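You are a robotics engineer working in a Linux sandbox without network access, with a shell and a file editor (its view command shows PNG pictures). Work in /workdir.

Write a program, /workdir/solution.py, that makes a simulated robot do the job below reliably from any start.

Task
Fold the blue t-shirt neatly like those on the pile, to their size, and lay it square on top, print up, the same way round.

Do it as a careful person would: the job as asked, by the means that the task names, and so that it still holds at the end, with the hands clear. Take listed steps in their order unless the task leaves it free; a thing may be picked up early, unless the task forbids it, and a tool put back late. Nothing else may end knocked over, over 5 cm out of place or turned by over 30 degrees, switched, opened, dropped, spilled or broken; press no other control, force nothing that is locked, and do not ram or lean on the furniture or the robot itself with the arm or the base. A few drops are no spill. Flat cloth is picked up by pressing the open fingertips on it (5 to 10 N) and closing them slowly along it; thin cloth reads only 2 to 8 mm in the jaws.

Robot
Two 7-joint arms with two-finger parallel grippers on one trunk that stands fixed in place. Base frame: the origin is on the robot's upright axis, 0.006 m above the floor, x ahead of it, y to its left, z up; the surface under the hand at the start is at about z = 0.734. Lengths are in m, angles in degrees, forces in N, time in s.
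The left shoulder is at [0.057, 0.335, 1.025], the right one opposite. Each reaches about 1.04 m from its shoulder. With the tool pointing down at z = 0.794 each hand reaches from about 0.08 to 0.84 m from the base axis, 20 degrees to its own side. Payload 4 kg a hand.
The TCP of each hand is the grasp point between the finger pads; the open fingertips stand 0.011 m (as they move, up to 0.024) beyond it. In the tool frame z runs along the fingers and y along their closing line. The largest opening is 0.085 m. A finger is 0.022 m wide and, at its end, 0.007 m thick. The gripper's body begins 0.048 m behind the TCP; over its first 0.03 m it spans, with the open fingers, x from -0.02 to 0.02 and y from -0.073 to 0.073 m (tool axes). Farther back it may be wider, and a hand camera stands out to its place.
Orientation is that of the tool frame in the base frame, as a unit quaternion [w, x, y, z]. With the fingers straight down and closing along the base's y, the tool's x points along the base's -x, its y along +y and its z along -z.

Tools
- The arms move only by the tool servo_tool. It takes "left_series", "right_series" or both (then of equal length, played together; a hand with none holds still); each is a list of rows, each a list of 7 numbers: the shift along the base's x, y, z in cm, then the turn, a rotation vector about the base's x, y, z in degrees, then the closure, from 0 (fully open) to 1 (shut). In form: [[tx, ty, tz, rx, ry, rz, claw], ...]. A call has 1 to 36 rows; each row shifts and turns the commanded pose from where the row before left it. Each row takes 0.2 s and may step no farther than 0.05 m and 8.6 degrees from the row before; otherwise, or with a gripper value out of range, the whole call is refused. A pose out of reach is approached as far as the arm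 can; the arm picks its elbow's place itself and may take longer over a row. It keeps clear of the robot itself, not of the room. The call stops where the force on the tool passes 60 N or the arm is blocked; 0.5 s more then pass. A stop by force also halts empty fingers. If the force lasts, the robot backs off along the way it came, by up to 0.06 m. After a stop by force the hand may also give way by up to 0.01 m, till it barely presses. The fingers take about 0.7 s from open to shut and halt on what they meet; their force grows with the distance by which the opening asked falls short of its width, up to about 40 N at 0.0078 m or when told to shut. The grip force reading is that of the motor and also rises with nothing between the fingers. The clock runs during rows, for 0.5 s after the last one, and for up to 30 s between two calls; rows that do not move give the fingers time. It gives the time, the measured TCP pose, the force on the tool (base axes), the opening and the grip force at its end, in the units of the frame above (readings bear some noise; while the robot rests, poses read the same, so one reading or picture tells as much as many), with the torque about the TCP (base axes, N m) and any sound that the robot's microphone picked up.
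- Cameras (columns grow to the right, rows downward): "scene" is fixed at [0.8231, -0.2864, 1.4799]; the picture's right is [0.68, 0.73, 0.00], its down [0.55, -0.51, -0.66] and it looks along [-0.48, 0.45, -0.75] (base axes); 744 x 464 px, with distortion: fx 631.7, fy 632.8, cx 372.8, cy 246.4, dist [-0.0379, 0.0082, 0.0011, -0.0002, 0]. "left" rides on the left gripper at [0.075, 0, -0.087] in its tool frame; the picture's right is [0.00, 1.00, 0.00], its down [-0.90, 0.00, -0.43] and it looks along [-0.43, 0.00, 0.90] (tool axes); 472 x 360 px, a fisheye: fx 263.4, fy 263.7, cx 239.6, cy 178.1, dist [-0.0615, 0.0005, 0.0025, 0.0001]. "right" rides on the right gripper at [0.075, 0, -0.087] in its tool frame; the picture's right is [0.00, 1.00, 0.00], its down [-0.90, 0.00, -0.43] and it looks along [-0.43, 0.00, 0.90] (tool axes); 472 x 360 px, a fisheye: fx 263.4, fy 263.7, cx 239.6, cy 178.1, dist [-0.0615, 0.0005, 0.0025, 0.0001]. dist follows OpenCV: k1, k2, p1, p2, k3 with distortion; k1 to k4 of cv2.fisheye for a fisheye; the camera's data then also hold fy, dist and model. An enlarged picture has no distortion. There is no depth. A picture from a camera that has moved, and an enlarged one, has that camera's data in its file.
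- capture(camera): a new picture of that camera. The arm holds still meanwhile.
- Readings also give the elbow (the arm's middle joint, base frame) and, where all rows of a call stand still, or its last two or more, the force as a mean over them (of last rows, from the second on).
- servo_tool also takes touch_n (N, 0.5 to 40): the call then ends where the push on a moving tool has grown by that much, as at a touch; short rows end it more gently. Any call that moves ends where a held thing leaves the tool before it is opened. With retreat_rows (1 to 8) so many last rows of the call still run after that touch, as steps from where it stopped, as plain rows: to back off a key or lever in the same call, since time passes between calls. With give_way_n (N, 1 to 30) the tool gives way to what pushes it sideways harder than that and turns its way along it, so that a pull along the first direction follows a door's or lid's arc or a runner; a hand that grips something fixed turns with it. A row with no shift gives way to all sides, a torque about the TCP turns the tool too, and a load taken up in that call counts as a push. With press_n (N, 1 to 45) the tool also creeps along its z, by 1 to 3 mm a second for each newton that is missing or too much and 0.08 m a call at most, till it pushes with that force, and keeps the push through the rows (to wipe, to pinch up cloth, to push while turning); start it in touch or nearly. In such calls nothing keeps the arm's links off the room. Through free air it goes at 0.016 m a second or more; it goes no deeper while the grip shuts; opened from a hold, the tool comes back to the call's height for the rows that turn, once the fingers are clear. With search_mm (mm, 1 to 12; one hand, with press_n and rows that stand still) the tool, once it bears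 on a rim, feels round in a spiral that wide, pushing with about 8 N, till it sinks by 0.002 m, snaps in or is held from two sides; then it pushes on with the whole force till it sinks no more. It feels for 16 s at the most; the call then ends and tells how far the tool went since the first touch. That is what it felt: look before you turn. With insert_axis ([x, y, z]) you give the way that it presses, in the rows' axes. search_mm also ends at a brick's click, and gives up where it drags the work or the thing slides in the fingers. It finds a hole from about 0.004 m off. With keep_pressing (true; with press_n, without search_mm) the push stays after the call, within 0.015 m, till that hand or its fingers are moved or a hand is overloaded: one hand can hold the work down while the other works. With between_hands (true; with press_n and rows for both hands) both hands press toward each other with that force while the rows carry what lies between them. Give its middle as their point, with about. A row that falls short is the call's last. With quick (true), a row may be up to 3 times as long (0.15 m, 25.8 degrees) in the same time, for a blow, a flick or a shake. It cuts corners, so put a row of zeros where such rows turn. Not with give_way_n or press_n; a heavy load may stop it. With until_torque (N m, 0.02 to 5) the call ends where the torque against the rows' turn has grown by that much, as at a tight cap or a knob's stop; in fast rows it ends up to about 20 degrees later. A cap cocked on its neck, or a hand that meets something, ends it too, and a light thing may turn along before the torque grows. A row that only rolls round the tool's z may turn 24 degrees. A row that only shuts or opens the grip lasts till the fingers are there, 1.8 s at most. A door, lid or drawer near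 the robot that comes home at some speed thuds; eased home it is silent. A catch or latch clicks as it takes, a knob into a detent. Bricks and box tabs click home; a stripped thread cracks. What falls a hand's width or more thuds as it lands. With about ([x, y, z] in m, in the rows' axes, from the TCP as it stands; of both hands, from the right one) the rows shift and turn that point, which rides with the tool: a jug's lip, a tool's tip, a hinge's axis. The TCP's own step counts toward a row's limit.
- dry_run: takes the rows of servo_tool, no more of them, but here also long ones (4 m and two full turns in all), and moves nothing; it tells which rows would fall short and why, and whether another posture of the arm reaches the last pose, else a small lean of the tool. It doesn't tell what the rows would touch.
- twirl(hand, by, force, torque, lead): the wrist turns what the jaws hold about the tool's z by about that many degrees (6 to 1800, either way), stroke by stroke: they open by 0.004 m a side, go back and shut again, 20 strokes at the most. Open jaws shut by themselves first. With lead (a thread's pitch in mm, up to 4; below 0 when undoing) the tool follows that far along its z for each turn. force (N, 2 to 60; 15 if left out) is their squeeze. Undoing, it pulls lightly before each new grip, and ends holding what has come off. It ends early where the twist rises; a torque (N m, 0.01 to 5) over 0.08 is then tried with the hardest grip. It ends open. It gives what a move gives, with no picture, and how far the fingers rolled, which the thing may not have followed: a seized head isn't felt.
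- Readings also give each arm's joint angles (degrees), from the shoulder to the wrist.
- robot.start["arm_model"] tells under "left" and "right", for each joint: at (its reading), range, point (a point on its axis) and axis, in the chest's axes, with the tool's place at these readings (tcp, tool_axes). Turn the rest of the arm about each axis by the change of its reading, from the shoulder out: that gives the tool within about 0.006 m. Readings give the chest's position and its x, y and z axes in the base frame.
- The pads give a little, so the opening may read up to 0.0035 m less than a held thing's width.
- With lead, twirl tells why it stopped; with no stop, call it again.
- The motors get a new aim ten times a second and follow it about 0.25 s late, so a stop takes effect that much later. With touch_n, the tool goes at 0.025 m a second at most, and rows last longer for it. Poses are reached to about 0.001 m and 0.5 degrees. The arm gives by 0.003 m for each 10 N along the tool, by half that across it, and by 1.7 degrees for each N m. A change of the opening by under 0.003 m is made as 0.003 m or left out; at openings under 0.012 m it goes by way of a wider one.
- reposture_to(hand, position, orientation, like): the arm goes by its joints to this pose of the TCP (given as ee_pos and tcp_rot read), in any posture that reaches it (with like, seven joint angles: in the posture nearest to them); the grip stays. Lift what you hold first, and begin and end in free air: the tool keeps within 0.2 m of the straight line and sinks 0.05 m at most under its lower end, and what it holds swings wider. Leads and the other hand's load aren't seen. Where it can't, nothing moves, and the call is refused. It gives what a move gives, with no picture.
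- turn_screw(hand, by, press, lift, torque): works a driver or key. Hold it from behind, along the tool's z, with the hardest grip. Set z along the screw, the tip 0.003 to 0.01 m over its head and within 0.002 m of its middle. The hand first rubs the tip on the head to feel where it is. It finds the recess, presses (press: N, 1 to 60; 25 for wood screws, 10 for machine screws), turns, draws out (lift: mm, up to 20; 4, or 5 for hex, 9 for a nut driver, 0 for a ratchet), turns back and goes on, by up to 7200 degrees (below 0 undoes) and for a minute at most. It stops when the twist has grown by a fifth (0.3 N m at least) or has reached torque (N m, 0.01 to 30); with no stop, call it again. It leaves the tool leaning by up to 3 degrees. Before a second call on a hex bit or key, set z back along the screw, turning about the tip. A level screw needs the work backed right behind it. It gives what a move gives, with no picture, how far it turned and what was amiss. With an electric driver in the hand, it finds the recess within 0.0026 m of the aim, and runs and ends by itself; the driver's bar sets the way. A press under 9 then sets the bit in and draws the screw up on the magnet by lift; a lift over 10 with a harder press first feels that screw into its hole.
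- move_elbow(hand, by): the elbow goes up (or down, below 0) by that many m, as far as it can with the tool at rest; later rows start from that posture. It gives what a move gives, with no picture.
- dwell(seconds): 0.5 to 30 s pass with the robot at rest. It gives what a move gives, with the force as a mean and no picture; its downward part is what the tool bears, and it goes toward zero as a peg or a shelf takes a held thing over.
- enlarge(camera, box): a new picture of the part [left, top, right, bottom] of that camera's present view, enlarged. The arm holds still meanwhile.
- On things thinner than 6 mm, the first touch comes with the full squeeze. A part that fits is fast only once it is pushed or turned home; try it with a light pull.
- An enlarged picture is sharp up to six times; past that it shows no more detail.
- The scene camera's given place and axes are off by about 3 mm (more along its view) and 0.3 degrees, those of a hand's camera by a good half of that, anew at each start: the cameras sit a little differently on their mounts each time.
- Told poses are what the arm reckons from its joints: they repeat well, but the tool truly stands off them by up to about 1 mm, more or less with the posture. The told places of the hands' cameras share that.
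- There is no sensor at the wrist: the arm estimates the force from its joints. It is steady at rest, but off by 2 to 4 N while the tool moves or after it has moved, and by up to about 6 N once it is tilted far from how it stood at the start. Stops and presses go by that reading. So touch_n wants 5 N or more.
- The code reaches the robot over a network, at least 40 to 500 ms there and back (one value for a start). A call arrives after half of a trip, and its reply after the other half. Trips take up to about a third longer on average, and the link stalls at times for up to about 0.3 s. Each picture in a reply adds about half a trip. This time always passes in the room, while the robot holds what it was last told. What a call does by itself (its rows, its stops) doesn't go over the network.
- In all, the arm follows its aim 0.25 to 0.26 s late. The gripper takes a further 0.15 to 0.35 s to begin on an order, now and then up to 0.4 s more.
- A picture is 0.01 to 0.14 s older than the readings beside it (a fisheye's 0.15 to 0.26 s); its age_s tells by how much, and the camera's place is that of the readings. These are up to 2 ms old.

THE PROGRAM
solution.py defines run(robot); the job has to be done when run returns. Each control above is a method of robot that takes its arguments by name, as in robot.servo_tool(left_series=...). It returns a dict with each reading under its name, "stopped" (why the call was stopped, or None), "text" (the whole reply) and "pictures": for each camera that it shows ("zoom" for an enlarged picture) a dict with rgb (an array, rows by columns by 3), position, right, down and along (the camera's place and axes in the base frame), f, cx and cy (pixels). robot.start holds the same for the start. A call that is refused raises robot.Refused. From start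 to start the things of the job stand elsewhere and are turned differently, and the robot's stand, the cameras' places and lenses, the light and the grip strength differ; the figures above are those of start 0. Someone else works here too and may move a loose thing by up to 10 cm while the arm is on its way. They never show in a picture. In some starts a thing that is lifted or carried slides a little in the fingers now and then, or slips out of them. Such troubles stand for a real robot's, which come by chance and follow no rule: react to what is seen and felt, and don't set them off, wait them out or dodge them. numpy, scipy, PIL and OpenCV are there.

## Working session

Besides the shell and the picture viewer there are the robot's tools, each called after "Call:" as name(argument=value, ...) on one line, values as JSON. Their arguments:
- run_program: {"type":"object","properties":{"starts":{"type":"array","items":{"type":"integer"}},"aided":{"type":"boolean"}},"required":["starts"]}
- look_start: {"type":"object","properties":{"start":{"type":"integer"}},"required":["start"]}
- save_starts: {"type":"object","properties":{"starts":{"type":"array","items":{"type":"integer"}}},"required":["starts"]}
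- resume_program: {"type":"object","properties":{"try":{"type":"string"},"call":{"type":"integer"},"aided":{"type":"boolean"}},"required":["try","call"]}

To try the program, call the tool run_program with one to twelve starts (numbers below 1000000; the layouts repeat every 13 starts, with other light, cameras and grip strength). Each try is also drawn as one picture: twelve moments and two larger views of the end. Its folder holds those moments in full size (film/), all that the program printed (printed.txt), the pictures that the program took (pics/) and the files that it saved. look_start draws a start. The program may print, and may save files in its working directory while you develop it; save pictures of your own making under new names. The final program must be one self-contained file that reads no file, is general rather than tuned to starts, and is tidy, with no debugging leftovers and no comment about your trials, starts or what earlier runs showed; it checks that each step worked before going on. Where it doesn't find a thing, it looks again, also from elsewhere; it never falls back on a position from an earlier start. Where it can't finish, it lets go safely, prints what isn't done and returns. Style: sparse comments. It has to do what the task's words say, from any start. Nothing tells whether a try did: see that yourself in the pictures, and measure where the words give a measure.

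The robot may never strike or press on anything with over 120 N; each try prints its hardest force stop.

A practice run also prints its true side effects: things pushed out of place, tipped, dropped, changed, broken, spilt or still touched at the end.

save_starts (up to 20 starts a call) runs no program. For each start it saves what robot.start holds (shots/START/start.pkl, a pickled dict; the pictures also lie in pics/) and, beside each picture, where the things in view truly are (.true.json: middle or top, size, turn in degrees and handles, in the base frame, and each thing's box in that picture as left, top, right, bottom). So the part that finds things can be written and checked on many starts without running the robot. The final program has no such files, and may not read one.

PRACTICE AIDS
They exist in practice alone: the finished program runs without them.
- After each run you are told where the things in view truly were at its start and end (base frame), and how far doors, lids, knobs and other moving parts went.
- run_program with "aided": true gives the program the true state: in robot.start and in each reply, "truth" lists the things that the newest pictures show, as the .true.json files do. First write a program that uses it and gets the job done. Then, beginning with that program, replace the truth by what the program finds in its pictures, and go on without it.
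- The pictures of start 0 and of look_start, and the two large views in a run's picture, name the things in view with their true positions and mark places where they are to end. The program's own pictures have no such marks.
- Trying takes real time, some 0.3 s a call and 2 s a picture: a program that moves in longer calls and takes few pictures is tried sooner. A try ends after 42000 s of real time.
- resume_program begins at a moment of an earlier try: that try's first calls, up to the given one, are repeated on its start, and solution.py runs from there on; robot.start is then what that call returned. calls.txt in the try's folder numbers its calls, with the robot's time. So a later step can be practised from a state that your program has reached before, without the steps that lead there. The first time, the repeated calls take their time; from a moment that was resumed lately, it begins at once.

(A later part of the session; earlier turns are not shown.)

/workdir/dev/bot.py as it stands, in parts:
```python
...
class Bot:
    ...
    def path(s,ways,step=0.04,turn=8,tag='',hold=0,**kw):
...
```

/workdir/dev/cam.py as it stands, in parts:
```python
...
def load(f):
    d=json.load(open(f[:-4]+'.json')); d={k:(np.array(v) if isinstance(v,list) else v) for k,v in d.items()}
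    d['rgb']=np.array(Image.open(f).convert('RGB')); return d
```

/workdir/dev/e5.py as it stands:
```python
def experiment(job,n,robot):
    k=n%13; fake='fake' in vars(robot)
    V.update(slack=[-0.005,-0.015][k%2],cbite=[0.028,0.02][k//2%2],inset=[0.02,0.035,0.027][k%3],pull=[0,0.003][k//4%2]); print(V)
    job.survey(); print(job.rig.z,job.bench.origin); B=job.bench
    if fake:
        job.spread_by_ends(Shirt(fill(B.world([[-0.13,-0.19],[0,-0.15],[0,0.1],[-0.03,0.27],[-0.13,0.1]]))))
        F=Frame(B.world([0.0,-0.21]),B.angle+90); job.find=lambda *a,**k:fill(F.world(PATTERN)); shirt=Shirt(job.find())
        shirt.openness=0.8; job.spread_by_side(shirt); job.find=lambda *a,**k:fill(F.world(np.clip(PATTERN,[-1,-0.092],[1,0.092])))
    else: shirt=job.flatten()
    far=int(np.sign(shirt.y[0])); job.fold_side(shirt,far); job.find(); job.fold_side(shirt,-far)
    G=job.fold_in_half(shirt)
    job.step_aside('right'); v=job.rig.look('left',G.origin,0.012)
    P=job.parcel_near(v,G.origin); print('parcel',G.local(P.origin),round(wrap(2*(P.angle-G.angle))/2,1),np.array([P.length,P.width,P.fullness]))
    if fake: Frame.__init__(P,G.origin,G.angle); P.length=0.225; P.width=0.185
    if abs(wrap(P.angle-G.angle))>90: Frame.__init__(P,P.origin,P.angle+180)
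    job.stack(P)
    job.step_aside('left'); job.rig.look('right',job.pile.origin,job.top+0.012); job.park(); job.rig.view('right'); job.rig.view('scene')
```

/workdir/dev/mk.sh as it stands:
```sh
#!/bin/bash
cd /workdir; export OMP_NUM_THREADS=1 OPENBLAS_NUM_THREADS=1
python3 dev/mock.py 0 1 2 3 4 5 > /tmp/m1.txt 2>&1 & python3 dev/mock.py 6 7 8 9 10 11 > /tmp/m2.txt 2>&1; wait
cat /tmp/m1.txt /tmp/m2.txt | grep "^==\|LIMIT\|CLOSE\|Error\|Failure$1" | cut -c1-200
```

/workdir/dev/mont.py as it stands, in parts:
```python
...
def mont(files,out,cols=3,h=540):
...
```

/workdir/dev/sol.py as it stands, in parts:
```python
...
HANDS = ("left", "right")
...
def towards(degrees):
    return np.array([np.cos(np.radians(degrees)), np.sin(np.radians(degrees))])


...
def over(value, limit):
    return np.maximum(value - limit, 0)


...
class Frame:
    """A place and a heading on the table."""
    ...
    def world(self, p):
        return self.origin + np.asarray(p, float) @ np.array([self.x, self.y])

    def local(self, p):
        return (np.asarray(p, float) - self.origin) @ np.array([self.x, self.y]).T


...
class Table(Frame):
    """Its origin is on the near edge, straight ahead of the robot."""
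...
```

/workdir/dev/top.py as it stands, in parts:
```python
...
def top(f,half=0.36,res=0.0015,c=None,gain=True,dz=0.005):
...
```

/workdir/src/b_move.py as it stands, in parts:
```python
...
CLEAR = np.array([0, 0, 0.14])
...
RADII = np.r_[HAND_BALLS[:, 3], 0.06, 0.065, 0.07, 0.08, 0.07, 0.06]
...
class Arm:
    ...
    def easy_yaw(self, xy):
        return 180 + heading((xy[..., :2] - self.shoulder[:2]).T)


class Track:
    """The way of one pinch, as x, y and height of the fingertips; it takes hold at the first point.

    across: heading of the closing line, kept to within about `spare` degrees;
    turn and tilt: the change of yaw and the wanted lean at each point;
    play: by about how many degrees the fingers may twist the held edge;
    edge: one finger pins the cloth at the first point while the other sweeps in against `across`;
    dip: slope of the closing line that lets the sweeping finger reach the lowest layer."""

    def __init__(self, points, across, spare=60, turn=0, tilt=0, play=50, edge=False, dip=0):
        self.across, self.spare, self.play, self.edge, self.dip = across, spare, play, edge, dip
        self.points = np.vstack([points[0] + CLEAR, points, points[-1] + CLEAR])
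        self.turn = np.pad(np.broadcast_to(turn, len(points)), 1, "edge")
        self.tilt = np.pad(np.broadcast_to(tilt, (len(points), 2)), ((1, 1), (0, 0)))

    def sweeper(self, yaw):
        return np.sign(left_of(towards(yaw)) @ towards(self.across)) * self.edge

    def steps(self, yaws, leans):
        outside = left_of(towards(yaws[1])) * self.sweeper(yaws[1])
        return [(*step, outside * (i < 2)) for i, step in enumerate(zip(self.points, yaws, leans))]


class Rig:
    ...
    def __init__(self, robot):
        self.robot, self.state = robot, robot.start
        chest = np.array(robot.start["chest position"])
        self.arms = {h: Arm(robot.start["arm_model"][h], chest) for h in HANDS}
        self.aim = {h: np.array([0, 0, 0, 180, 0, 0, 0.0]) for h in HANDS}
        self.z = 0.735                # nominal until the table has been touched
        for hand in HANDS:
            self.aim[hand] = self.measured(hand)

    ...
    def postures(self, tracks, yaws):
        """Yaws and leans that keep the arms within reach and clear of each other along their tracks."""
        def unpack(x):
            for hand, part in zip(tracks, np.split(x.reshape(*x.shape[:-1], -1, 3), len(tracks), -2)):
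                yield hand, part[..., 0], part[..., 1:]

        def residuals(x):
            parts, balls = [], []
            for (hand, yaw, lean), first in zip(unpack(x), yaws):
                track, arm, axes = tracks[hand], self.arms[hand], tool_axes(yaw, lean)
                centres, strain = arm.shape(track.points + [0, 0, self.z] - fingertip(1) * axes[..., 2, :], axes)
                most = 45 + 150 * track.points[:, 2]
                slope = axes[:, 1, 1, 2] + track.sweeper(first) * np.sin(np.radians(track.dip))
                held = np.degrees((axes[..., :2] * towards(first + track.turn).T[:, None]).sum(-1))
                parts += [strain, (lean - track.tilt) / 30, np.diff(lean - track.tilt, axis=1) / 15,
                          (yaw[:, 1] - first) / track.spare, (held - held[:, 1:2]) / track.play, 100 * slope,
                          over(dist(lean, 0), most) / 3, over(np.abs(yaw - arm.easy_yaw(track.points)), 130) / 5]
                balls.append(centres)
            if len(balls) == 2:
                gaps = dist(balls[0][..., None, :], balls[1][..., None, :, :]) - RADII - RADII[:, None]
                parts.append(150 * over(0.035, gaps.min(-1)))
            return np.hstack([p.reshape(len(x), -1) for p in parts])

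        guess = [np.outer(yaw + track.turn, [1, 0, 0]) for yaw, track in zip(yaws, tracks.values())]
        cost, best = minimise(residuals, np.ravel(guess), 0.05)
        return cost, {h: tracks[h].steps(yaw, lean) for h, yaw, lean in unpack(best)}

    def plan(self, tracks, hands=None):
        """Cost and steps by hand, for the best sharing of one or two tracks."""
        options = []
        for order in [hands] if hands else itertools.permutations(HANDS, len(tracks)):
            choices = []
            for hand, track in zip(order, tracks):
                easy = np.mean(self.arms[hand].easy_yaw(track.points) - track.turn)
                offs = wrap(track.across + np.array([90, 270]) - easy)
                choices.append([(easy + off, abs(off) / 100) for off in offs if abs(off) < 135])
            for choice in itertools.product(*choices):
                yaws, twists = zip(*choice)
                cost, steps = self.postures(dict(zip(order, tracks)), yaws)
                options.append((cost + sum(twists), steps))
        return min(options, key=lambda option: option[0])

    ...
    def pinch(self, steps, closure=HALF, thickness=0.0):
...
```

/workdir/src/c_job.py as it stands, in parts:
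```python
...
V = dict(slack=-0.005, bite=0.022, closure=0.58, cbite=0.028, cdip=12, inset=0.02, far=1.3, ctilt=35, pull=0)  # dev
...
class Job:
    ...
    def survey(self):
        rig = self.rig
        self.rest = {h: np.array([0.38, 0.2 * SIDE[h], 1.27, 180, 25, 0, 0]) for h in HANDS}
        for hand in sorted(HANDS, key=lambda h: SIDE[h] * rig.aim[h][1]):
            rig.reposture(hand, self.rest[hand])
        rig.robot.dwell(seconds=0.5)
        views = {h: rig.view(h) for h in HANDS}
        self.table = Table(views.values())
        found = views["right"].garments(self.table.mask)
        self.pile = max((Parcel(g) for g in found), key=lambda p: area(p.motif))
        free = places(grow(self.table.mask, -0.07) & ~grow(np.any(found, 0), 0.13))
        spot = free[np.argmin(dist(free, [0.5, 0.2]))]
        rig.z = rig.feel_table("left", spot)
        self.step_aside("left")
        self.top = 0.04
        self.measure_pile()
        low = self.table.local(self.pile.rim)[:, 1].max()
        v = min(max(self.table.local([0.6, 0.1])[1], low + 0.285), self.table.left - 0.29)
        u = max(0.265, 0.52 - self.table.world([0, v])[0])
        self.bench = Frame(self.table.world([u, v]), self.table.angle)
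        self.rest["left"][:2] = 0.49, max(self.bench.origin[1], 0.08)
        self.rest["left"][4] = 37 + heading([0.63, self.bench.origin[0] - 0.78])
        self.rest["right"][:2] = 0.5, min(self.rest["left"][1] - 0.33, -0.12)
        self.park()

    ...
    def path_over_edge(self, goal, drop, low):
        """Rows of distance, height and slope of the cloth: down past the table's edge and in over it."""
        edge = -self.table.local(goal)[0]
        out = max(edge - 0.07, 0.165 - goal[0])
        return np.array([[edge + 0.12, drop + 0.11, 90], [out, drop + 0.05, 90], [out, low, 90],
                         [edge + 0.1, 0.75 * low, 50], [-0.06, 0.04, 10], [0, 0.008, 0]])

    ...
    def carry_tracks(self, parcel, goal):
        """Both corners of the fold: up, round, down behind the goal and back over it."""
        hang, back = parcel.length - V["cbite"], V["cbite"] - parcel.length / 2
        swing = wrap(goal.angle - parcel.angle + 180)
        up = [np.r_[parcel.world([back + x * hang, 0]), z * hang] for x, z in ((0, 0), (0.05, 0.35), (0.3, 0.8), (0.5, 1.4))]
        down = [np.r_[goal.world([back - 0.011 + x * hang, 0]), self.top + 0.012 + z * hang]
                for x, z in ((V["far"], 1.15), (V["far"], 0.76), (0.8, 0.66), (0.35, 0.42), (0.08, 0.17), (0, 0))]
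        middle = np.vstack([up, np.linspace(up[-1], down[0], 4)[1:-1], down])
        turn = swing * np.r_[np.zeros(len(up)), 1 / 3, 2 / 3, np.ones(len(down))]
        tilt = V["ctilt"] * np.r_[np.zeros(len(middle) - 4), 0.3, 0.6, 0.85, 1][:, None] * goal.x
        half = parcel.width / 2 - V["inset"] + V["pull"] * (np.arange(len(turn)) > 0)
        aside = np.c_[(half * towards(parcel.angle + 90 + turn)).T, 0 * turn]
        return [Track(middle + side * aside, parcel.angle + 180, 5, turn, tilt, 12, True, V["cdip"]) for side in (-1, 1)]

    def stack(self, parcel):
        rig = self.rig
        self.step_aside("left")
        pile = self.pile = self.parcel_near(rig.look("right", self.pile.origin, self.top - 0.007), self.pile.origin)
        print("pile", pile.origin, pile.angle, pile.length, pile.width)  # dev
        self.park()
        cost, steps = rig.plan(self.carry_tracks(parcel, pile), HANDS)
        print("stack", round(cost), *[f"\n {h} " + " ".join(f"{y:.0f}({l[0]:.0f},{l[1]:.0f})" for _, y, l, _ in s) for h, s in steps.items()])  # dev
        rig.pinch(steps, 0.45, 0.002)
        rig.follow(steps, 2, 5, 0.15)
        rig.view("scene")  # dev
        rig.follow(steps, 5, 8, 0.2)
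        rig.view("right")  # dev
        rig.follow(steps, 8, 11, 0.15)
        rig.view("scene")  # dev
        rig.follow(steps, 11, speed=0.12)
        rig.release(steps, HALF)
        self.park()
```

```bash
cd /workdir && cat > dev/ed.py <<'E'
class Ed:
    def __init__(s,p): s.p='/workdir/src/'+p; s.s=open(s.p).read()
    def rep(s,a,b,cnt=1):
        assert a in s.s,a
        s.s=s.s.replace(a,b,cnt)
    def cut(s,a,b,new):
        i=s.s.index(a); j=s.s.index(b,i) if b else len(s.s)
        s.s=s.s[:i]+new+s.s[j:]
    def __enter__(s): return s
    def __exit__(s,t,*a):
        if t is None: open(s.p,'w').write(s.s)
E
PYTHONPATH=dev python3 - <<'PY'
from ed import Ed
with Ed('b_move.py') as e:
    e.rep('''        self.z = 0.735                # nominal until the table has been touched
''','''        self.z = 0.735                # nominal until the table has been touched
        self.table = None
''')
    e.rep('''                balls.append(centres)
''','''                parts.append(150 * over(self.table.right - 0.035 + RADII, self.table.local(centres[..., :2])[..., 1]))
                balls.append(centres)
''')
    e.rep("keep the arms within reach and clear of each other along their tracks","keep the arms within reach, over the table and clear of each other")
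    e.rep("over(np.abs(yaw - arm.easy_yaw(track.points)), 130) / 5","over(np.abs(yaw - arm.easy_yaw(track.points)), 135) / 5")
    e.rep("if abs(off) < 135]","if abs(off) < 140]")
with Ed('c_job.py') as e:
    e.rep("self.table = Table(views.values())","self.table = rig.table = Table(views.values())")
    e.rep("pull=0)","pull=0, grip='fold', cclosure=0.45, ptilt=0)")
    e.rep('''        half = parcel.width / 2 - V["inset"]''','''        tilt[:3] -= V["ptilt"] * np.outer([1, 0.7, 0.4], parcel.x)
        half = parcel.width / 2 - V["inset"]''')
    e.rep('''        return [Track(middle + side * aside, parcel.angle + 180, 5, turn, tilt, 12, True, V["cdip"]) for side in (-1, 1)]''',
'''        return [Track(middle + side * aside, parcel.angle + (180 if V["grip"] == "fold" else 90 * side), 5, turn, tilt, 12, True, V["cdip"]) for side in (-1, 1)]''')
    e.rep('''        cost, steps = rig.plan(self.carry_tracks(parcel, pile), HANDS)
''','''        for short in (0, 0.04, 0.08, 0.12, 0.16):
            cost, steps = rig.plan(self.carry_tracks(parcel, Frame(pile.world([0, short]), pile.angle)), HANDS)
            if cost < 200:
                break
''')
    e.rep('print("stack", round(cost),','print("stack", short, round(cost),')
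    e.rep("rig.pinch(steps, 0.45, 0.002)",'rig.pinch(steps, V["cclosure"], 0.002)')
s=open('dev/e5.py').read()
i=s.index("    V.update("); j=s.index("\n",i)
s=s[:i]+"""    import os; side=int(os.environ.get('SIDE',k%2)); V.update(slack=[-0.005,-0.015][k//2%2],pull=[0,0.003][k//4%2])
    if side: V.update(grip='side',cbite=[0.012,0.02][k//2%2],inset=0.02,cclosure=0.55,cdip=8,ptilt=20)
    else: V.update(cbite=[0.028,0.02][k//2%2],inset=[0.02,0.03][k%3==1])
    print(V)"""+s[j:]
open('dev/e5.py','w').write(s)
PY
./build.sh dev/e5.py && SIDE=1 dev/mk.sh '\|^stack\|^ left\|^ right'; SIDE=0 dev/mk.sh '\|^stack'
```

```text
stack 0 24 
 left 92(-1,-17) 95(-6,-25) 93(-2,-24) 93(2,-22) 93(6,-18) 119(11,-18) 146(17,-18) 175(24,-21) 174(20,-17) 173(22,-13) 173(24,-11) 172(28,-10) 173(34,-12) 171(13,-10) 
 right 95(11,8) 95(8,-1) 94(11,-0) 95(15,2) 96(21,10) 121(14,7) 146(9,7) 172(8,8) 172(2,7) 172(4,7) 172(6,8) 171(7,8) 171(8,6) 173(-8,9)
== 0 [0.63 0.24] 160 wall 0.13 step_aside2 -0.53 0.031 4
  LIMIT spread_by_side/spread/follow left 2 [ 13. -18. -10.  75.  -3. 116.  65.] [0.21 0.23 1.29]
stack 0 26 
 left 86(-9,-14) 87(-9,-23) 86(-8,-22) 86(-6,-23) 85(-4,-22) 116(3,-22) 148(12,-24) 182(23,-32) 181(21,-27) 179(22,-17) 178(24,-11) 177(27,-9) 178(32,-9) 176(11,-5) 
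 right 94(9,7) 92(8,-1) 94(10,-1) 97(11,2) 99(11,8) 122(8,5) 152(4,4) 182(1,3) 182(-2,4) 182(1,5) 182(4,7) 182(7,9) 181(10,14) 183(-10,15)
== 1 [0.52 0.1 ] 164 wall 0.06 stack/release4 -0.59 0.031 5
stack 0 31 
 left 82(-8,-18) 84(-11,-26) 82(-7,-26) 81(-3,-26) 80(3,-22) 112(9,-23) 145(16,-27) 182(28,-38) 180(26,-34) 177(25,-22) 175(27,-16) 174(30,-13) 175(35,-12) 172(15,-9) 
 right 89(10,6) 87(8,-2) 89(11,-0) 92(15,3) 94(21,10) 117(12,6) 147(6,5) 177(3,3) 177(-1,3) 177(2,3) 177(5,4) 177(8,6) 176(13,9) 178(-7,10)
== 2 [0.6 0.1] 161 wall 0.07 stack/release4 -0.54 0.02 4
stack 0 31 
 left 84(-5,-18) 86(-10,-25) 85(-6,-25) 84(-1,-25) 83(5,-20) 124(12,-18) 165(20,-16) 207(28,-14) 206(26,-11) 206(28,-5) 205(29,-1) 205(31,2) 205(35,5) 203(16,-1) 
 right 88(13,8) 86(8,1) 89(12,2) 91(16,5) 93(22,14) 126(13,10) 164(7,8) 205(12,1) 204(6,2) 204(1,4) 204(0,7) 204(2,10) 203(7,13) 205(-13,5)
== 3 [0.62 0.11] 161 wall 0.14 stack/release4 -0.59 0.021 4
stack 0 38 
 left 82(-9,-25) 84(-12,-35) 81(-7,-33) 80(-2,-32) 78(4,-29) 103(12,-30) 128(20,-31) 162(34,-41) 159(33,-36) 153(29,-25) 150(31,-19) 147(37,-17) 149(40,-22) 150(20,-14) 
 right 90(7,5) 88(8,-2) 91(9,-2) 93(12,-0) 95(20,9) 111(13,5) 134(8,4) 157(6,4) 157(1,5) 157(4,3) 157(6,3) 156(8,2) 156(9,-2) 157(-6,8)
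== 4 [0.58 0.14] 161 wall 0.15 stack/follow2 -0.54 0.03 5
stack 0 28 
 left 82(-8,-10) 83(-10,-17) 82(-6,-18) 82(-2,-19) 81(1,-15) 114(6,-16) 149(13,-18) 187(23,-30) 185(20,-26) 183(19,-17) 183(19,-13) 183(18,-13) 184(24,-15) 181(7,-13) 
 right 89(11,10) 87(8,2) 90(10,3) 92(12,8) 94(15,14) 120(8,9) 153(2,6) 186(-2,4) 186(-5,3) 186(-2,3) 186(1,4) 186(5,6) 185(10,8) 187(-13,9)
== 5 [0.59 0.1 ] 164 wall 0.07 stack/release4 -0.62 0.028 5
stack 0 28 
 left 84(-6,-17) 86(-10,-25) 85(-5,-25) 84(-1,-25) 83(4,-20) 117(10,-21) 152(17,-23) 190(29,-32) 188(26,-28) 185(26,-17) 184(27,-10) 184(30,-8) 184(35,-6) 182(15,-6) 
 right 88(11,6) 88(8,-1) 89(11,-0) 91(15,3) 93(20,10) 120(12,6) 152(6,4) 184(5,1) 185(-1,1) 184(2,2) 185(5,2) 184(7,5) 184(12,7) 185(-8,5)
== 6 [0.61 0.1 ] 161 wall 0.14 stack/follow5 -0.67 0.023 5
stack 0 67 
 left 107(9,-37) 108(6,-45) 108(8,-42) 107(11,-40) 106(18,-37) 132(22,-34) 159(28,-33) 193(40,-37) 189(39,-32) 184(37,-23) 181(39,-18) 182(42,-20) 182(46,-23) 182(27,-14) 
 right 84(13,11) 85(8,3) 85(13,3) 87(22,6) 89(30,15) 108(19,11) 130(12,12) 153(11,11) 153(5,11) 153(3,7) 153(4,5) 153(6,3) 153(10,0) 153(-9,9)
== 7 [0.72 0.14] 162 wall 0.14 stack/follow17 -0.59 0.025 5
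stack 0 47 
 left 93(-1,-28) 96(-5,-36) 94(-1,-34) 93(3,-33) 92(9,-28) 128(18,-27) 167(28,-26) 211(44,-32) 208(41,-28) 204(39,-16) 203(39,-10) 202(41,-7) 203(46,-5) 198(26,-7) 
 right 87(12,2) 88(8,-7) 88(13,-6) 89(20,-2) 91(29,8) 121(20,4) 155(16,1) 192(26,-6) 192(21,-6) 190(12,-2) 190(11,2) 189(13,5) 189(18,8) 190(-3,5)
== 8 [0.66 0.1 ] 160 wall 0.12 stack/release3 -0.64 0.025 4
stack 0 27 
 left 94(-7,-18) 95(-6,-26) 94(-3,-25) 94(2,-25) 93(6,-20) 123(12,-19) 155(19,-19) 189(29,-23) 188(26,-19) 186(26,-12) 185(27,-8) 185(30,-5) 185(35,-3) 183(14,-5) 
 right 97(9,1) 97(9,-8) 96(13,-6) 97(17,-1) 98(20,6) 126(17,4) 156(15,5) 186(20,5) 186(14,5) 186(11,6) 186(11,9) 185(14,12) 184(17,16) 187(-2,12)
== 9 [0.6  0.18] 160 wall 0.07 stack/follow5 -0.5 0.03 5
stack 0.08 175 
 left 90(-2,-10) 92(-8,-15) 91(-6,-16) 91(-2,-16) 88(4,-12) 128(13,-19) 175(24,-32) 216(54,-67) 215(50,-63) 215(49,-57) 211(41,-57) 207(34,-58) 207(32,-57) 209(39,-63) 
 right 92(12,11) 92(8,3) 91(10,4) 92(13,7) 93(16,13) 129(10,7) 168(6,-6) 207(18,-22) 206(13,-22) 206(8,-15) 206(8,-9) 207(9,-5) 207(13,-1) 206(-6,-10)
== 10 [0.63 0.1 ] 165 wall 0.17 stack/follow5 -0.89 0.026 5
stack 0 36 
 left 84(-4,-18) 87(-10,-25) 86(-5,-26) 85(-0,-26) 84(5,-21) 124(12,-21) 166(21,-24) 209(36,-32) 207(34,-28) 207(33,-20) 206(34,-15) 206(35,-15) 210(43,-15) 203(23,-22) 
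 right 87(13,7) 86(8,-1) 88(12,1) 90(15,4) 92(22,11) 124(13,7) 163(7,1) 202(11,-7) 201(5,-8) 201(4,-5) 201(6,-3) 201(9,-1) 201(14,2) 201(-6,-5)
== 11 [0.62 0.1 ] 162 wall 0.1 stack/follow5 -0.68 0.022 5
stack 0 32 
== 0 [0.63 0.24] 160 wall 0.13 step_aside2 -0.53 0.03 5
  LIMIT spread_by_side/spread/follow left 2 [ 13. -18. -10.  75.  -3. 116.  65.] [0.21 0.23 1.29]
stack 0 24 
== 1 [0.52 0.1 ] 164 wall 0.06 stack/release4 -0.59 0.029 5
stack 0 33 
  LIMIT stack/follow left 3 [  88.   57.   27.   73.   28.   39. -174.] [ 0.42 -0.28  0.85]
  LIMIT stack/release left 0 [  94.   61.   32.   77.   31.   34. -182.] [ 0.4  -0.28  0.81]
== 2 [0.6 0.1] 162 wall -0.04 stack/follow5 -0.54 0.02 5
stack 0 45 
  LIMIT stack/follow right 5 [-75.  56. -52. 119.  -7.  19. 174.] [ 0.48 -0.41  0.81]
  LIMIT stack/release right 0 [-75.  56. -52. 119.  -7.  19. 174.] [ 0.48 -0.41  0.81]
== 3 [0.62 0.11] 162 wall -0.09 stack/follow5 -0.59 0.021 5
stack 0 31 
== 4 [0.58 0.14] 161 wall 0.05 stack/release8 -0.54 0.028 5
stack 0 39 
  LIMIT stack/follow right 1 [-72.  24. -24. 124. -28.  37. 175.] [ 0.36 -0.5   0.87]
  LIMIT stack/release right 0 [-82.  32. -28. 133. -33.  24. 192.] [ 0.31 -0.5   0.82]
== 5 [0.59 0.1 ] 164 wall 0.02 stack/release4 -0.62 0.03 6
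stack 0 36 
  LIMIT stack/follow left 4 [  89.   63.   23.   63.   33.   49. -176.] [ 0.4  -0.3   0.83]
  LIMIT stack/release left 0 [  92.   65.   25.   65.   34.   47. -180.] [ 0.39 -0.3   0.81]
== 6 [0.61 0.1 ] 161 wall -0.03 stack/release3 -0.67 0.023 5
stack 0 50 
== 7 [0.72 0.14] 162 wall -0.03 stack/release8 -0.59 0.025 4
stack 0 60 
== 8 [0.66 0.1 ] 161 wall -0.08 stack/release4 -0.64 0.025 5
stack 0 19 
== 9 [0.6  0.18] 161 wall -0.0 stack/release3 -0.5 0.031 5
stack 0.16 195 
== 10 [0.63 0.1 ] 164 wall 0.06 stack/release4 -0.89 0.027 7
stack 0 88 
== 11 [0.62 0.1 ] 162 wall -0.06 stack/follow5 -0.68 0.022 5
```

```bash
cd /workdir && PYTHONPATH=dev python3 - <<'PY'
from ed import Ed
with Ed('b_move.py') as e:
    e.rep("play: by about how many degrees the fingers may twist the held edge;","hinge: heading of the line about which the hand may pivot; about others, by some `play` degrees;")
    e.rep("play=50, edge=False, dip=0):","play=50, edge=False, dip=0, hinge=None):")
    e.rep("        self.points = np.vstack([points[0] + CLEAR","        self.hinge = across + 90 if hinge is None else hinge\n        self.points = np.vstack([points[0] + CLEAR")
    e.rep("towards(first + track.turn).T","towards(track.hinge + track.turn).T")
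with Ed('c_job.py') as e:
    e.rep('True, V["cdip"]) for','True, V["cdip"], parcel.angle + 90) for')
    e.rep("out = max(edge - 0.07, 0.165 - goal[0])","out = max(edge - 0.07, 0.175 - goal[0])")
s=open('dev/e5.py').read()
i=s.index("    import os"); j=s.index("    print(V)",i)
s=s[:i]+"""    V.update(slack=[-0.005,-0.015][k%2])
    if k in (0,1,4,9): V.update(cbite=[0.028,0.02][k in(1,4)],inset=[0.02,0.03][k in(4,9)])
    else: V.update(grip='side',cbite=[0.012,0.022][k in(3,7,11)],inset=[0.02,0.028][k in(5,7,8)],cclosure=[0.58,0.48][k in(5,7,8)],cdip=8,ptilt=20,pull=[0,0.004][k in(6,8,11)])
"""+s[j:]
open('dev/e5.py','w').write(s)
PY
./build.sh dev/e5.py && dev/mk.sh '\|^stack'; grep -A2 "^stack" /tmp/m2.txt | cut -c1-200 | sed -n '1,3p;13,20p'
```

```text
stack 0 32 
== 0 [0.63 0.24] 160 wall 0.13 step_aside2 -0.53 0.03 5
  LIMIT spread_by_side/spread/follow left 2 [ 14. -17.  -9.  74.  -3. 115.  64.] [0.22 0.23 1.29]
stack 0 23 
== 1 [0.52 0.1 ] 164 wall 0.05 stack/release4 -0.59 0.037 5
stack 0 26 
== 2 [0.6 0.1] 162 wall 0.05 stack/follow5 -0.54 0.02 5
stack 0 21 
== 3 [0.62 0.11] 161 wall -0.04 stack/follow5 -0.59 0.021 5
stack 0 37 
== 4 [0.58 0.14] 162 wall 0.11 stack/follow5 -0.54 0.03 5
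stack 0 28 
  CLOSE stack/release 5 0.016 (6, 11)
== 5 [0.59 0.1 ] 164 wall 0.02 stack/release4 -0.62 0.016 5
stack 0 23 
== 6 [0.61 0.1 ] 161 wall 0.09 stack/follow5 -0.67 0.023 5
stack 0 77 
== 7 [0.72 0.14] 162 wall 0.17 stack/follow2 -0.59 0.025 5
stack 0 45 
== 8 [0.66 0.1 ] 161 wall 0.06 stack/release3 -0.64 0.025 5
stack 0 21 
== 9 [0.6  0.18] 161 wall -0.01 stack/follow5 -0.5 0.03 5
stack 0.12 159 
== 10 [0.63 0.1 ] 164 wall 0.06 stack/release4 -0.89 0.027 6
stack 0 46 
== 11 [0.62 0.1 ] 162 wall -0.03 stack/follow5 -0.68 0.022 5
stack 0 23 
 left 88(-5,-14) 87(-10,-32) 88(-8,-26) 89(-5,-21) 89(5,-18) 121(10,-20) 152(21,-19) 178(39,-23) 180(37,-18) 183(34,-9) 184(36,-6) 184(40,-5) 183(44,-5) 185(9,-8) 
 right 87(11,13) 88(8,-6) 88(8,-0) 91(9,6) 92(12,18) 119(7,10) 152(6,7) 185(7,7) 185(3,7) 185(11,8) 186(18,8) 186(23,9) 187(23,11) 184(-10,8)
stack 0 21 
 left 96(-8,-16) 95(-5,-37) 95(-6,-29) 96(-6,-24) 95(-5,-18) 126(5,-19) 155(18,-17) 183(37,-9) 183(32,-8) 183(33,-9) 183(36,-10) 183(41,-10) 182(44,-9) 186(9,-12) 
 right 92(7,22) 94(8,3) 94(8,5) 93(8,9) 94(8,16) 122(6,14) 153(8,13) 185(17,14) 184(12,14) 185(15,15) 186(22,16) 187(29,18) 188(31,18) 183(-4,13)
--
stack 0.12 159 
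 left 90(-5,-20) 86(-11,-41) 88(-9,-31) 89(-6,-25) 91(3,-20) 128(12,-23) 161(32,-26) 175(57,-44) 180(53,-41) 188(46,-42) 194(38,-44) 198(34,-46) 202(29,-48) 224(7,-62) 
 right 91(7,7) 92(8,-11) 92(8,-5) 91(8,3) 93(12,17) 130(10,8) 169(15,7) 206(25,10) 206(20,11) 207(19,16) 208(23,19) 208(28,22) 209(31,24) 207(-1,7)
--
```

Call:
run_program(starts=[260,261,262,263,264,265,266,267,268,269,270,271], aided=true)

```text
start 260: the program ran to its end; ended at 370 s after 141 calls; force stops 0; side effects: none; picture: runs/013_start260/film.png
truly, at the start (base frame, m): blue t-shirt middle [0.675, 0.111, 0.759], its own corners (two of the hem, then the upper outer ends) [[0.691, 0.1, 0.734], [0.672, 0.164, 0.734], [0.66, 0.205, 0.738], [0.721, 0.024, 0.734]], the middle of its top edge [0.703, 0.223, 0.734], 24% lying open; folded blue t-shirt middle [0.559, -0.164, 0.764], turned -96.0 degrees; folded blue t-shirt middle [0.569, -0.165, 0.743], turned -99.0 degrees
truly, at the end (base frame, m): blue t-shirt middle [0.55, -0.178, 0.78], its own corners (two of the hem, then the upper outer ends) [[0.609, -0.11, 0.785], [0.569, -0.277, 0.735], [0.657, -0.271, 0.744], [0.565, -0.161, 0.779]], the middle of its top edge [0.685, -0.165, 0.787], 38% lying open

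start 261: the program ran to its end; ended at 195 s after 69 calls; force stops 0; side effects: shop shirt is still touched; picture: runs/013_start261/film.png
truly, at the start (base frame, m): blue t-shirt middle [0.441, -0.018, 0.775], its own corners (two of the hem, then the upper outer ends) [[0.459, -0.025, 0.751], [0.426, 0.033, 0.751], [0.405, 0.069, 0.755], [0.506, -0.093, 0.75]], the middle of its top edge [0.443, 0.097, 0.751], 24% lying open; folded blue t-shirt middle [0.444, -0.384, 0.781], turned -92.0 degrees; folded blue t-shirt middle [0.455, -0.381, 0.759], turned -95.0 degrees
truly, at the end (base frame, m): blue t-shirt middle [0.363, 0.065, 0.953], its own corners (two of the hem, then the upper outer ends) [[0.407, -0.131, 1.133], [0.449, -0.153, 0.829], [0.364, 0.122, 0.751], [0.306, 0.2, 1.178]], the middle of its top edge [0.314, 0.24, 0.921], 14% lying open
Failure('stopped in row 10 (left hand): the arm was blocked (arm near the other arm); the commanded pose is now the measured one')

start 262: the program ran to its end; ended at 330 s after 130 calls; force stops 0; side effects: none; picture: runs/013_start262/film.png
truly, at the start (base frame, m): blue t-shirt middle [0.603, -0.016, 0.765], its own corners (two of the hem, then the upper outer ends) [[0.618, -0.027, 0.741], [0.603, 0.038, 0.741], [0.593, 0.079, 0.745], [0.644, -0.106, 0.74]], the middle of its top edge [0.637, 0.094, 0.741], 24% lying open; folded blue t-shirt middle [0.52, -0.366, 0.771], turned -96.0 degrees; folded blue t-shirt middle [0.53, -0.364, 0.75], turned -99.0 degrees
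truly, at the end (base frame, m): blue t-shirt middle [0.507, -0.354, 0.785], its own corners (two of the hem, then the upper outer ends) [[0.467, -0.244, 0.741], [0.501, -0.478, 0.773], [0.605, -0.477, 0.759], [0.612, -0.342, 0.791]], the middle of its top edge [0.657, -0.333, 0.758], 43% lying open

start 263: the program ran to its end; ended at 266 s after 110 calls; force stops 0; side effects: shop shirt is still touched; picture: runs/013_start263/film.png
truly, at the start (base frame, m): blue t-shirt middle [0.636, 0.013, 0.757], its own corners (two of the hem, then the upper outer ends) [[0.654, 0.005, 0.733], [0.624, 0.065, 0.733], [0.604, 0.102, 0.737], [0.697, -0.065, 0.733]], the middle of its top edge [0.644, 0.128, 0.733], 24% lying open; folded blue t-shirt middle [0.563, -0.295, 0.763], turned -69.0 degrees; folded blue t-shirt middle [0.57, -0.291, 0.742], turned -71.0 degrees
truly, at the end (base frame, m): blue t-shirt middle [0.57, -0.282, 0.782], its own corners (two of the hem, then the upper outer ends) [[0.532, -0.171, 0.736], [0.657, -0.346, 0.778], [0.673, -0.286, 0.774], [0.64, -0.181, 0.763]], the middle of its top edge [0.688, -0.252, 0.741], 37% lying open; folded blue t-shirt middle [0.563, -0.295, 0.763], turned -69.0 degrees; folded blue t-shirt middle [0.57, -0.291, 0.742], turned -71.0 degrees
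Failure('stopped in row 6 (right hand): the arm was blocked (upper arm on something outside); the commanded pose is now the measured one')

start 264: the program ran to its end; ended at 313 s after 131 calls; force stops 0; side effects: none; picture: runs/013_start264/film.png
truly, at the start (base frame, m): blue t-shirt middle [0.605, 0.076, 0.768], its own corners (two of the hem, then the upper outer ends) [[0.622, 0.07, 0.743], [0.587, 0.126, 0.743], [0.565, 0.162, 0.747], [0.672, 0.004, 0.743]], the middle of its top edge [0.602, 0.191, 0.744], 24% lying open; folded blue t-shirt middle [0.579, -0.268, 0.773], turned -117.0 degrees; folded blue t-shirt middle [0.588, -0.265, 0.752], turned -119.0 degrees
truly, at the end (base frame, m): blue t-shirt middle [0.57, -0.263, 0.792], its own corners (two of the hem, then the upper outer ends) [[0.693, -0.189, 0.751], [0.598, -0.381, 0.788], [0.633, -0.257, 0.79], [0.655, -0.291, 0.786]], the middle of its top edge [0.67, -0.336, 0.785], 34% lying open

start 265: the program ran to its end; ended at 184 s after 67 calls; force stops 0; side effects: shop shirt is still touched; picture: runs/013_start265/film.png
truly, at the start (base frame, m): blue t-shirt middle [0.525, 0.005, 0.771], its own corners (two of the hem, then the upper outer ends) [[0.542, -0.004, 0.746], [0.516, 0.058, 0.746], [0.5, 0.097, 0.75], [0.581, -0.077, 0.746]], the middle of its top edge [0.541, 0.119, 0.747], 24% lying open; folded blue t-shirt middle [0.418, -0.421, 0.776], turned -87.0 degrees; folded blue t-shirt middle [0.431, -0.411, 0.755], turned -90.0 degrees
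truly, at the end (base frame, m): blue t-shirt middle [0.578, 0.103, 0.748], its own corners (two of the hem, then the upper outer ends) [[0.702, -0.129, 0.76], [0.41, -0.114, 0.753], [0.339, 0.228, 0.746], [0.819, 0.198, 0.751]], the middle of its top edge [0.589, 0.3, 0.747], 99% lying open; folded blue t-shirt middle [0.431, -0.411, 0.755], turned -90.0 degrees; folded blue t-shirt middle [0.418, -0.421, 0.776], turned -87.0 degrees
Slipped('the cloth is not in the fingers')

start 266: the program ran to its end; ended at 286 s after 119 calls; force stops 0; side effects: none; picture: runs/013_start266/film.png
truly, at the start (base frame, m): blue t-shirt middle [0.589, -0.128, 0.762], its own corners (two of the hem, then the upper outer ends) [[0.602, -0.142, 0.738], [0.598, -0.075, 0.738], [0.595, -0.033, 0.742], [0.614, -0.223, 0.737]], the middle of its top edge [0.641, -0.025, 0.738], 24% lying open; folded blue t-shirt middle [0.52, -0.376, 0.768], turned -87.0 degrees; folded blue t-shirt middle [0.532, -0.367, 0.747], turned -90.0 degrees
truly, at the end (base frame, m): blue t-shirt middle [0.495, -0.373, 0.784], its own corners (two of the hem, then the upper outer ends) [[0.549, -0.277, 0.763], [0.568, -0.457, 0.783], [0.592, -0.418, 0.78], [0.583, -0.279, 0.778]], the middle of its top edge [0.624, -0.374, 0.78], 38% lying open

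start 267: the program ran to its end; ended at 291 s after 120 calls; force stops 0; side effects: none; picture: runs/013_start267/film.png
truly, at the start (base frame, m): blue t-shirt middle [0.629, 0.029, 0.771], its own corners (two of the hem, then the upper outer ends) [[0.642, 0.015, 0.746], [0.638, 0.082, 0.746], [0.634, 0.124, 0.75], [0.656, -0.066, 0.746]], the middle of its top edge [0.68, 0.132, 0.747], 24% lying open; folded blue t-shirt middle [0.611, -0.261, 0.776], turned -114.0 degrees; folded blue t-shirt middle [0.621, -0.258, 0.755], turned -117.0 degrees
truly, at the end (base frame, m): blue t-shirt middle [0.567, -0.224, 0.794], its own corners (two of the hem, then the upper outer ends) [[0.627, -0.159, 0.751], [0.6, -0.338, 0.797], [0.677, -0.291, 0.788], [0.62, -0.255, 0.796]], the middle of its top edge [0.684, -0.193, 0.786], 31% lying open

start 268: the program ran to its end; ended at 278 s after 110 calls; force stops 0; side effects: shop shirt is still touched; picture: runs/013_start268/film.png
truly, at the start (base frame, m): blue t-shirt middle [0.622, 0.11, 0.773], its own corners (two of the hem, then the upper outer ends) [[0.638, 0.1, 0.749], [0.616, 0.164, 0.749], [0.602, 0.203, 0.753], [0.672, 0.025, 0.749]], the middle of its top edge [0.645, 0.223, 0.749], 24% lying open; folded blue t-shirt middle [0.616, -0.235, 0.779], turned -80.0 degrees; folded blue t-shirt middle [0.626, -0.223, 0.758], turned -82.0 degrees
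truly, at the end (base frame, m): blue t-shirt middle [0.567, -0.236, 0.794], its own corners (two of the hem, then the upper outer ends) [[0.574, -0.119, 0.754], [0.634, -0.346, 0.774], [0.696, -0.25, 0.793], [0.642, -0.203, 0.793]], the middle of its top edge [0.684, -0.169, 0.791], 37% lying open; folded blue t-shirt middle [0.616, -0.236, 0.779], turned -81.0 degrees; folded blue t-shirt middle [0.626, -0.223, 0.758], turned -82.0 degrees
Failure('stopped in row 6 (right hand): the arm was blocked (upper arm on something outside); the commanded pose is now the measured one')

start 269: the program ran to its end; ended at 329 s after 122 calls; force stops 0; side effects: shop shirt is still touched; picture: runs/013_start269/film.png
truly, at the start (base frame, m): blue t-shirt middle [0.622, 0.173, 0.768], its own corners (two of the hem, then the upper outer ends) [[0.641, 0.175, 0.743], [0.583, 0.21, 0.744], [0.547, 0.231, 0.748], [0.715, 0.14, 0.743]], the middle of its top edge [0.567, 0.273, 0.744], 24% lying open; folded blue t-shirt middle [0.616, -0.202, 0.773], turned -84.0 degrees; folded blue t-shirt middle [0.625, -0.198, 0.752], turned -86.0 degrees
truly, at the end (base frame, m): blue t-shirt middle [0.615, -0.2, 0.795], its own corners (two of the hem, then the upper outer ends) [[0.675, -0.064, 0.744], [0.711, -0.292, 0.786], [0.677, -0.196, 0.791], [0.686, -0.153, 0.79]], the middle of its top edge [0.731, -0.198, 0.785], 33% lying open; folded blue t-shirt middle [0.616, -0.202, 0.773], turned -84.0 degrees; folded blue t-shirt middle [0.625, -0.198, 0.752], turned -86.0 degrees
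Failure('stopped in row 6 (right hand): the arm was blocked (upper arm on something outside); the commanded pose is now the measured one')

start 270: the program ran to its end; ended at 298 s after 125 calls; force stops 0; side effects: none; picture: runs/013_start270/film.png
truly, at the start (base frame, m): blue t-shirt middle [0.626, -0.237, 0.769], its own corners (two of the hem, then the upper outer ends) [[0.644, -0.235, 0.744], [0.59, -0.197, 0.744], [0.555, -0.173, 0.748], [0.716, -0.276, 0.744]], the middle of its top edge [0.578, -0.132, 0.745], 24% lying open; folded blue t-shirt middle [0.641, -0.68, 0.774], turned -62.0 degrees
truly, at the end (base frame, m): blue t-shirt middle [0.551, -0.583, 0.775], its own corners (two of the hem, then the upper outer ends) [[0.522, -0.438, 0.745], [0.66, -0.62, 0.792], [0.609, -0.567, 0.759], [0.579, -0.507, 0.744]], the middle of its top edge [0.665, -0.522, 0.747], 38% lying open

start 271: the program ran to its end; ended at 298 s after 119 calls; force stops 0; side effects: shop shirt is still touched; picture: runs/013_start271/film.png
truly, at the start (base frame, m): blue t-shirt middle [0.622, -0.132, 0.765], its own corners (two of the hem, then the upper outer ends) [[0.639, -0.139, 0.74], [0.605, -0.081, 0.74], [0.583, -0.045, 0.744], [0.688, -0.205, 0.74]], the middle of its top edge [0.621, -0.017, 0.741], 24% lying open; folded blue t-shirt middle [0.56, -0.452, 0.77], turned -71.0 degrees; folded blue t-shirt middle [0.568, -0.447, 0.749], turned -73.0 degrees
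truly, at the end (base frame, m): blue t-shirt middle [0.556, -0.456, 0.787], its own corners (two of the hem, then the upper outer ends) [[0.588, -0.345, 0.78], [0.639, -0.56, 0.741], [0.67, -0.485, 0.782], [0.62, -0.387, 0.785]], the middle of its top edge [0.67, -0.406, 0.779], 37% lying open; folded blue t-shirt middle [0.56, -0.452, 0.77], turned -71.0 degrees; folded blue t-shirt middle [0.568, -0.447, 0.749], turned -73.0 degrees
Failure('stopped in row 6 (right hand): the arm was blocked (upper arm on something outside); the commanded pose is now the measured one')
```

```bash
cd /workdir; cat > dev/fin.py <<'E'
# fin.py RUN size [starts]: per start the strip, the parcel, and the scene pictures of the carry, and the end
import sys,glob,json,os; sys.path.insert(0,'/workdir/dev')
import numpy as np
from PIL import Image
from top import top; from mont import mont
run,h=sys.argv[1],int(sys.argv[2])
S=sys.argv[3:] or sorted((d.split('start')[1] for d in glob.glob(f'/workdir/runs/{run}_start*')),key=int)
ims=[]
for s in S:
    d=f'/workdir/runs/{run}_start{s}'; fs=sorted(glob.glob(d+'/caps/*.png')); who=[json.load(open(f[:-4]+'.json'))['who'] for f in fs]
    a=[f for f,w in zip(fs,who) if 'fold_in_half' in w][-1:]; b=[f for f,w in zip(fs,who) if w.startswith('look')]
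    row=[top(f,0.235,0.47/h,dz=0.008) for f in a]+[top(f,0.16,0.32/h,dz=dz) for f,dz in zip(b,(0.012,0.05))]
    if row: ims+=row+[np.zeros((h,h,3),np.uint8)]*(3-len(row))
mont(ims,'/workdir/v/m.png',6,h)
E
python3 dev/fin.py 013 300; ls runs/013_start263/film
```

```text
00_0s.png
01_28s.png
02_46s.png
03_64s.png
04_83s.png
05_103s.png
06_120s.png
07_149s.png
08_176s.png
09_209s.png
10_246s.png
11_266s.png
```

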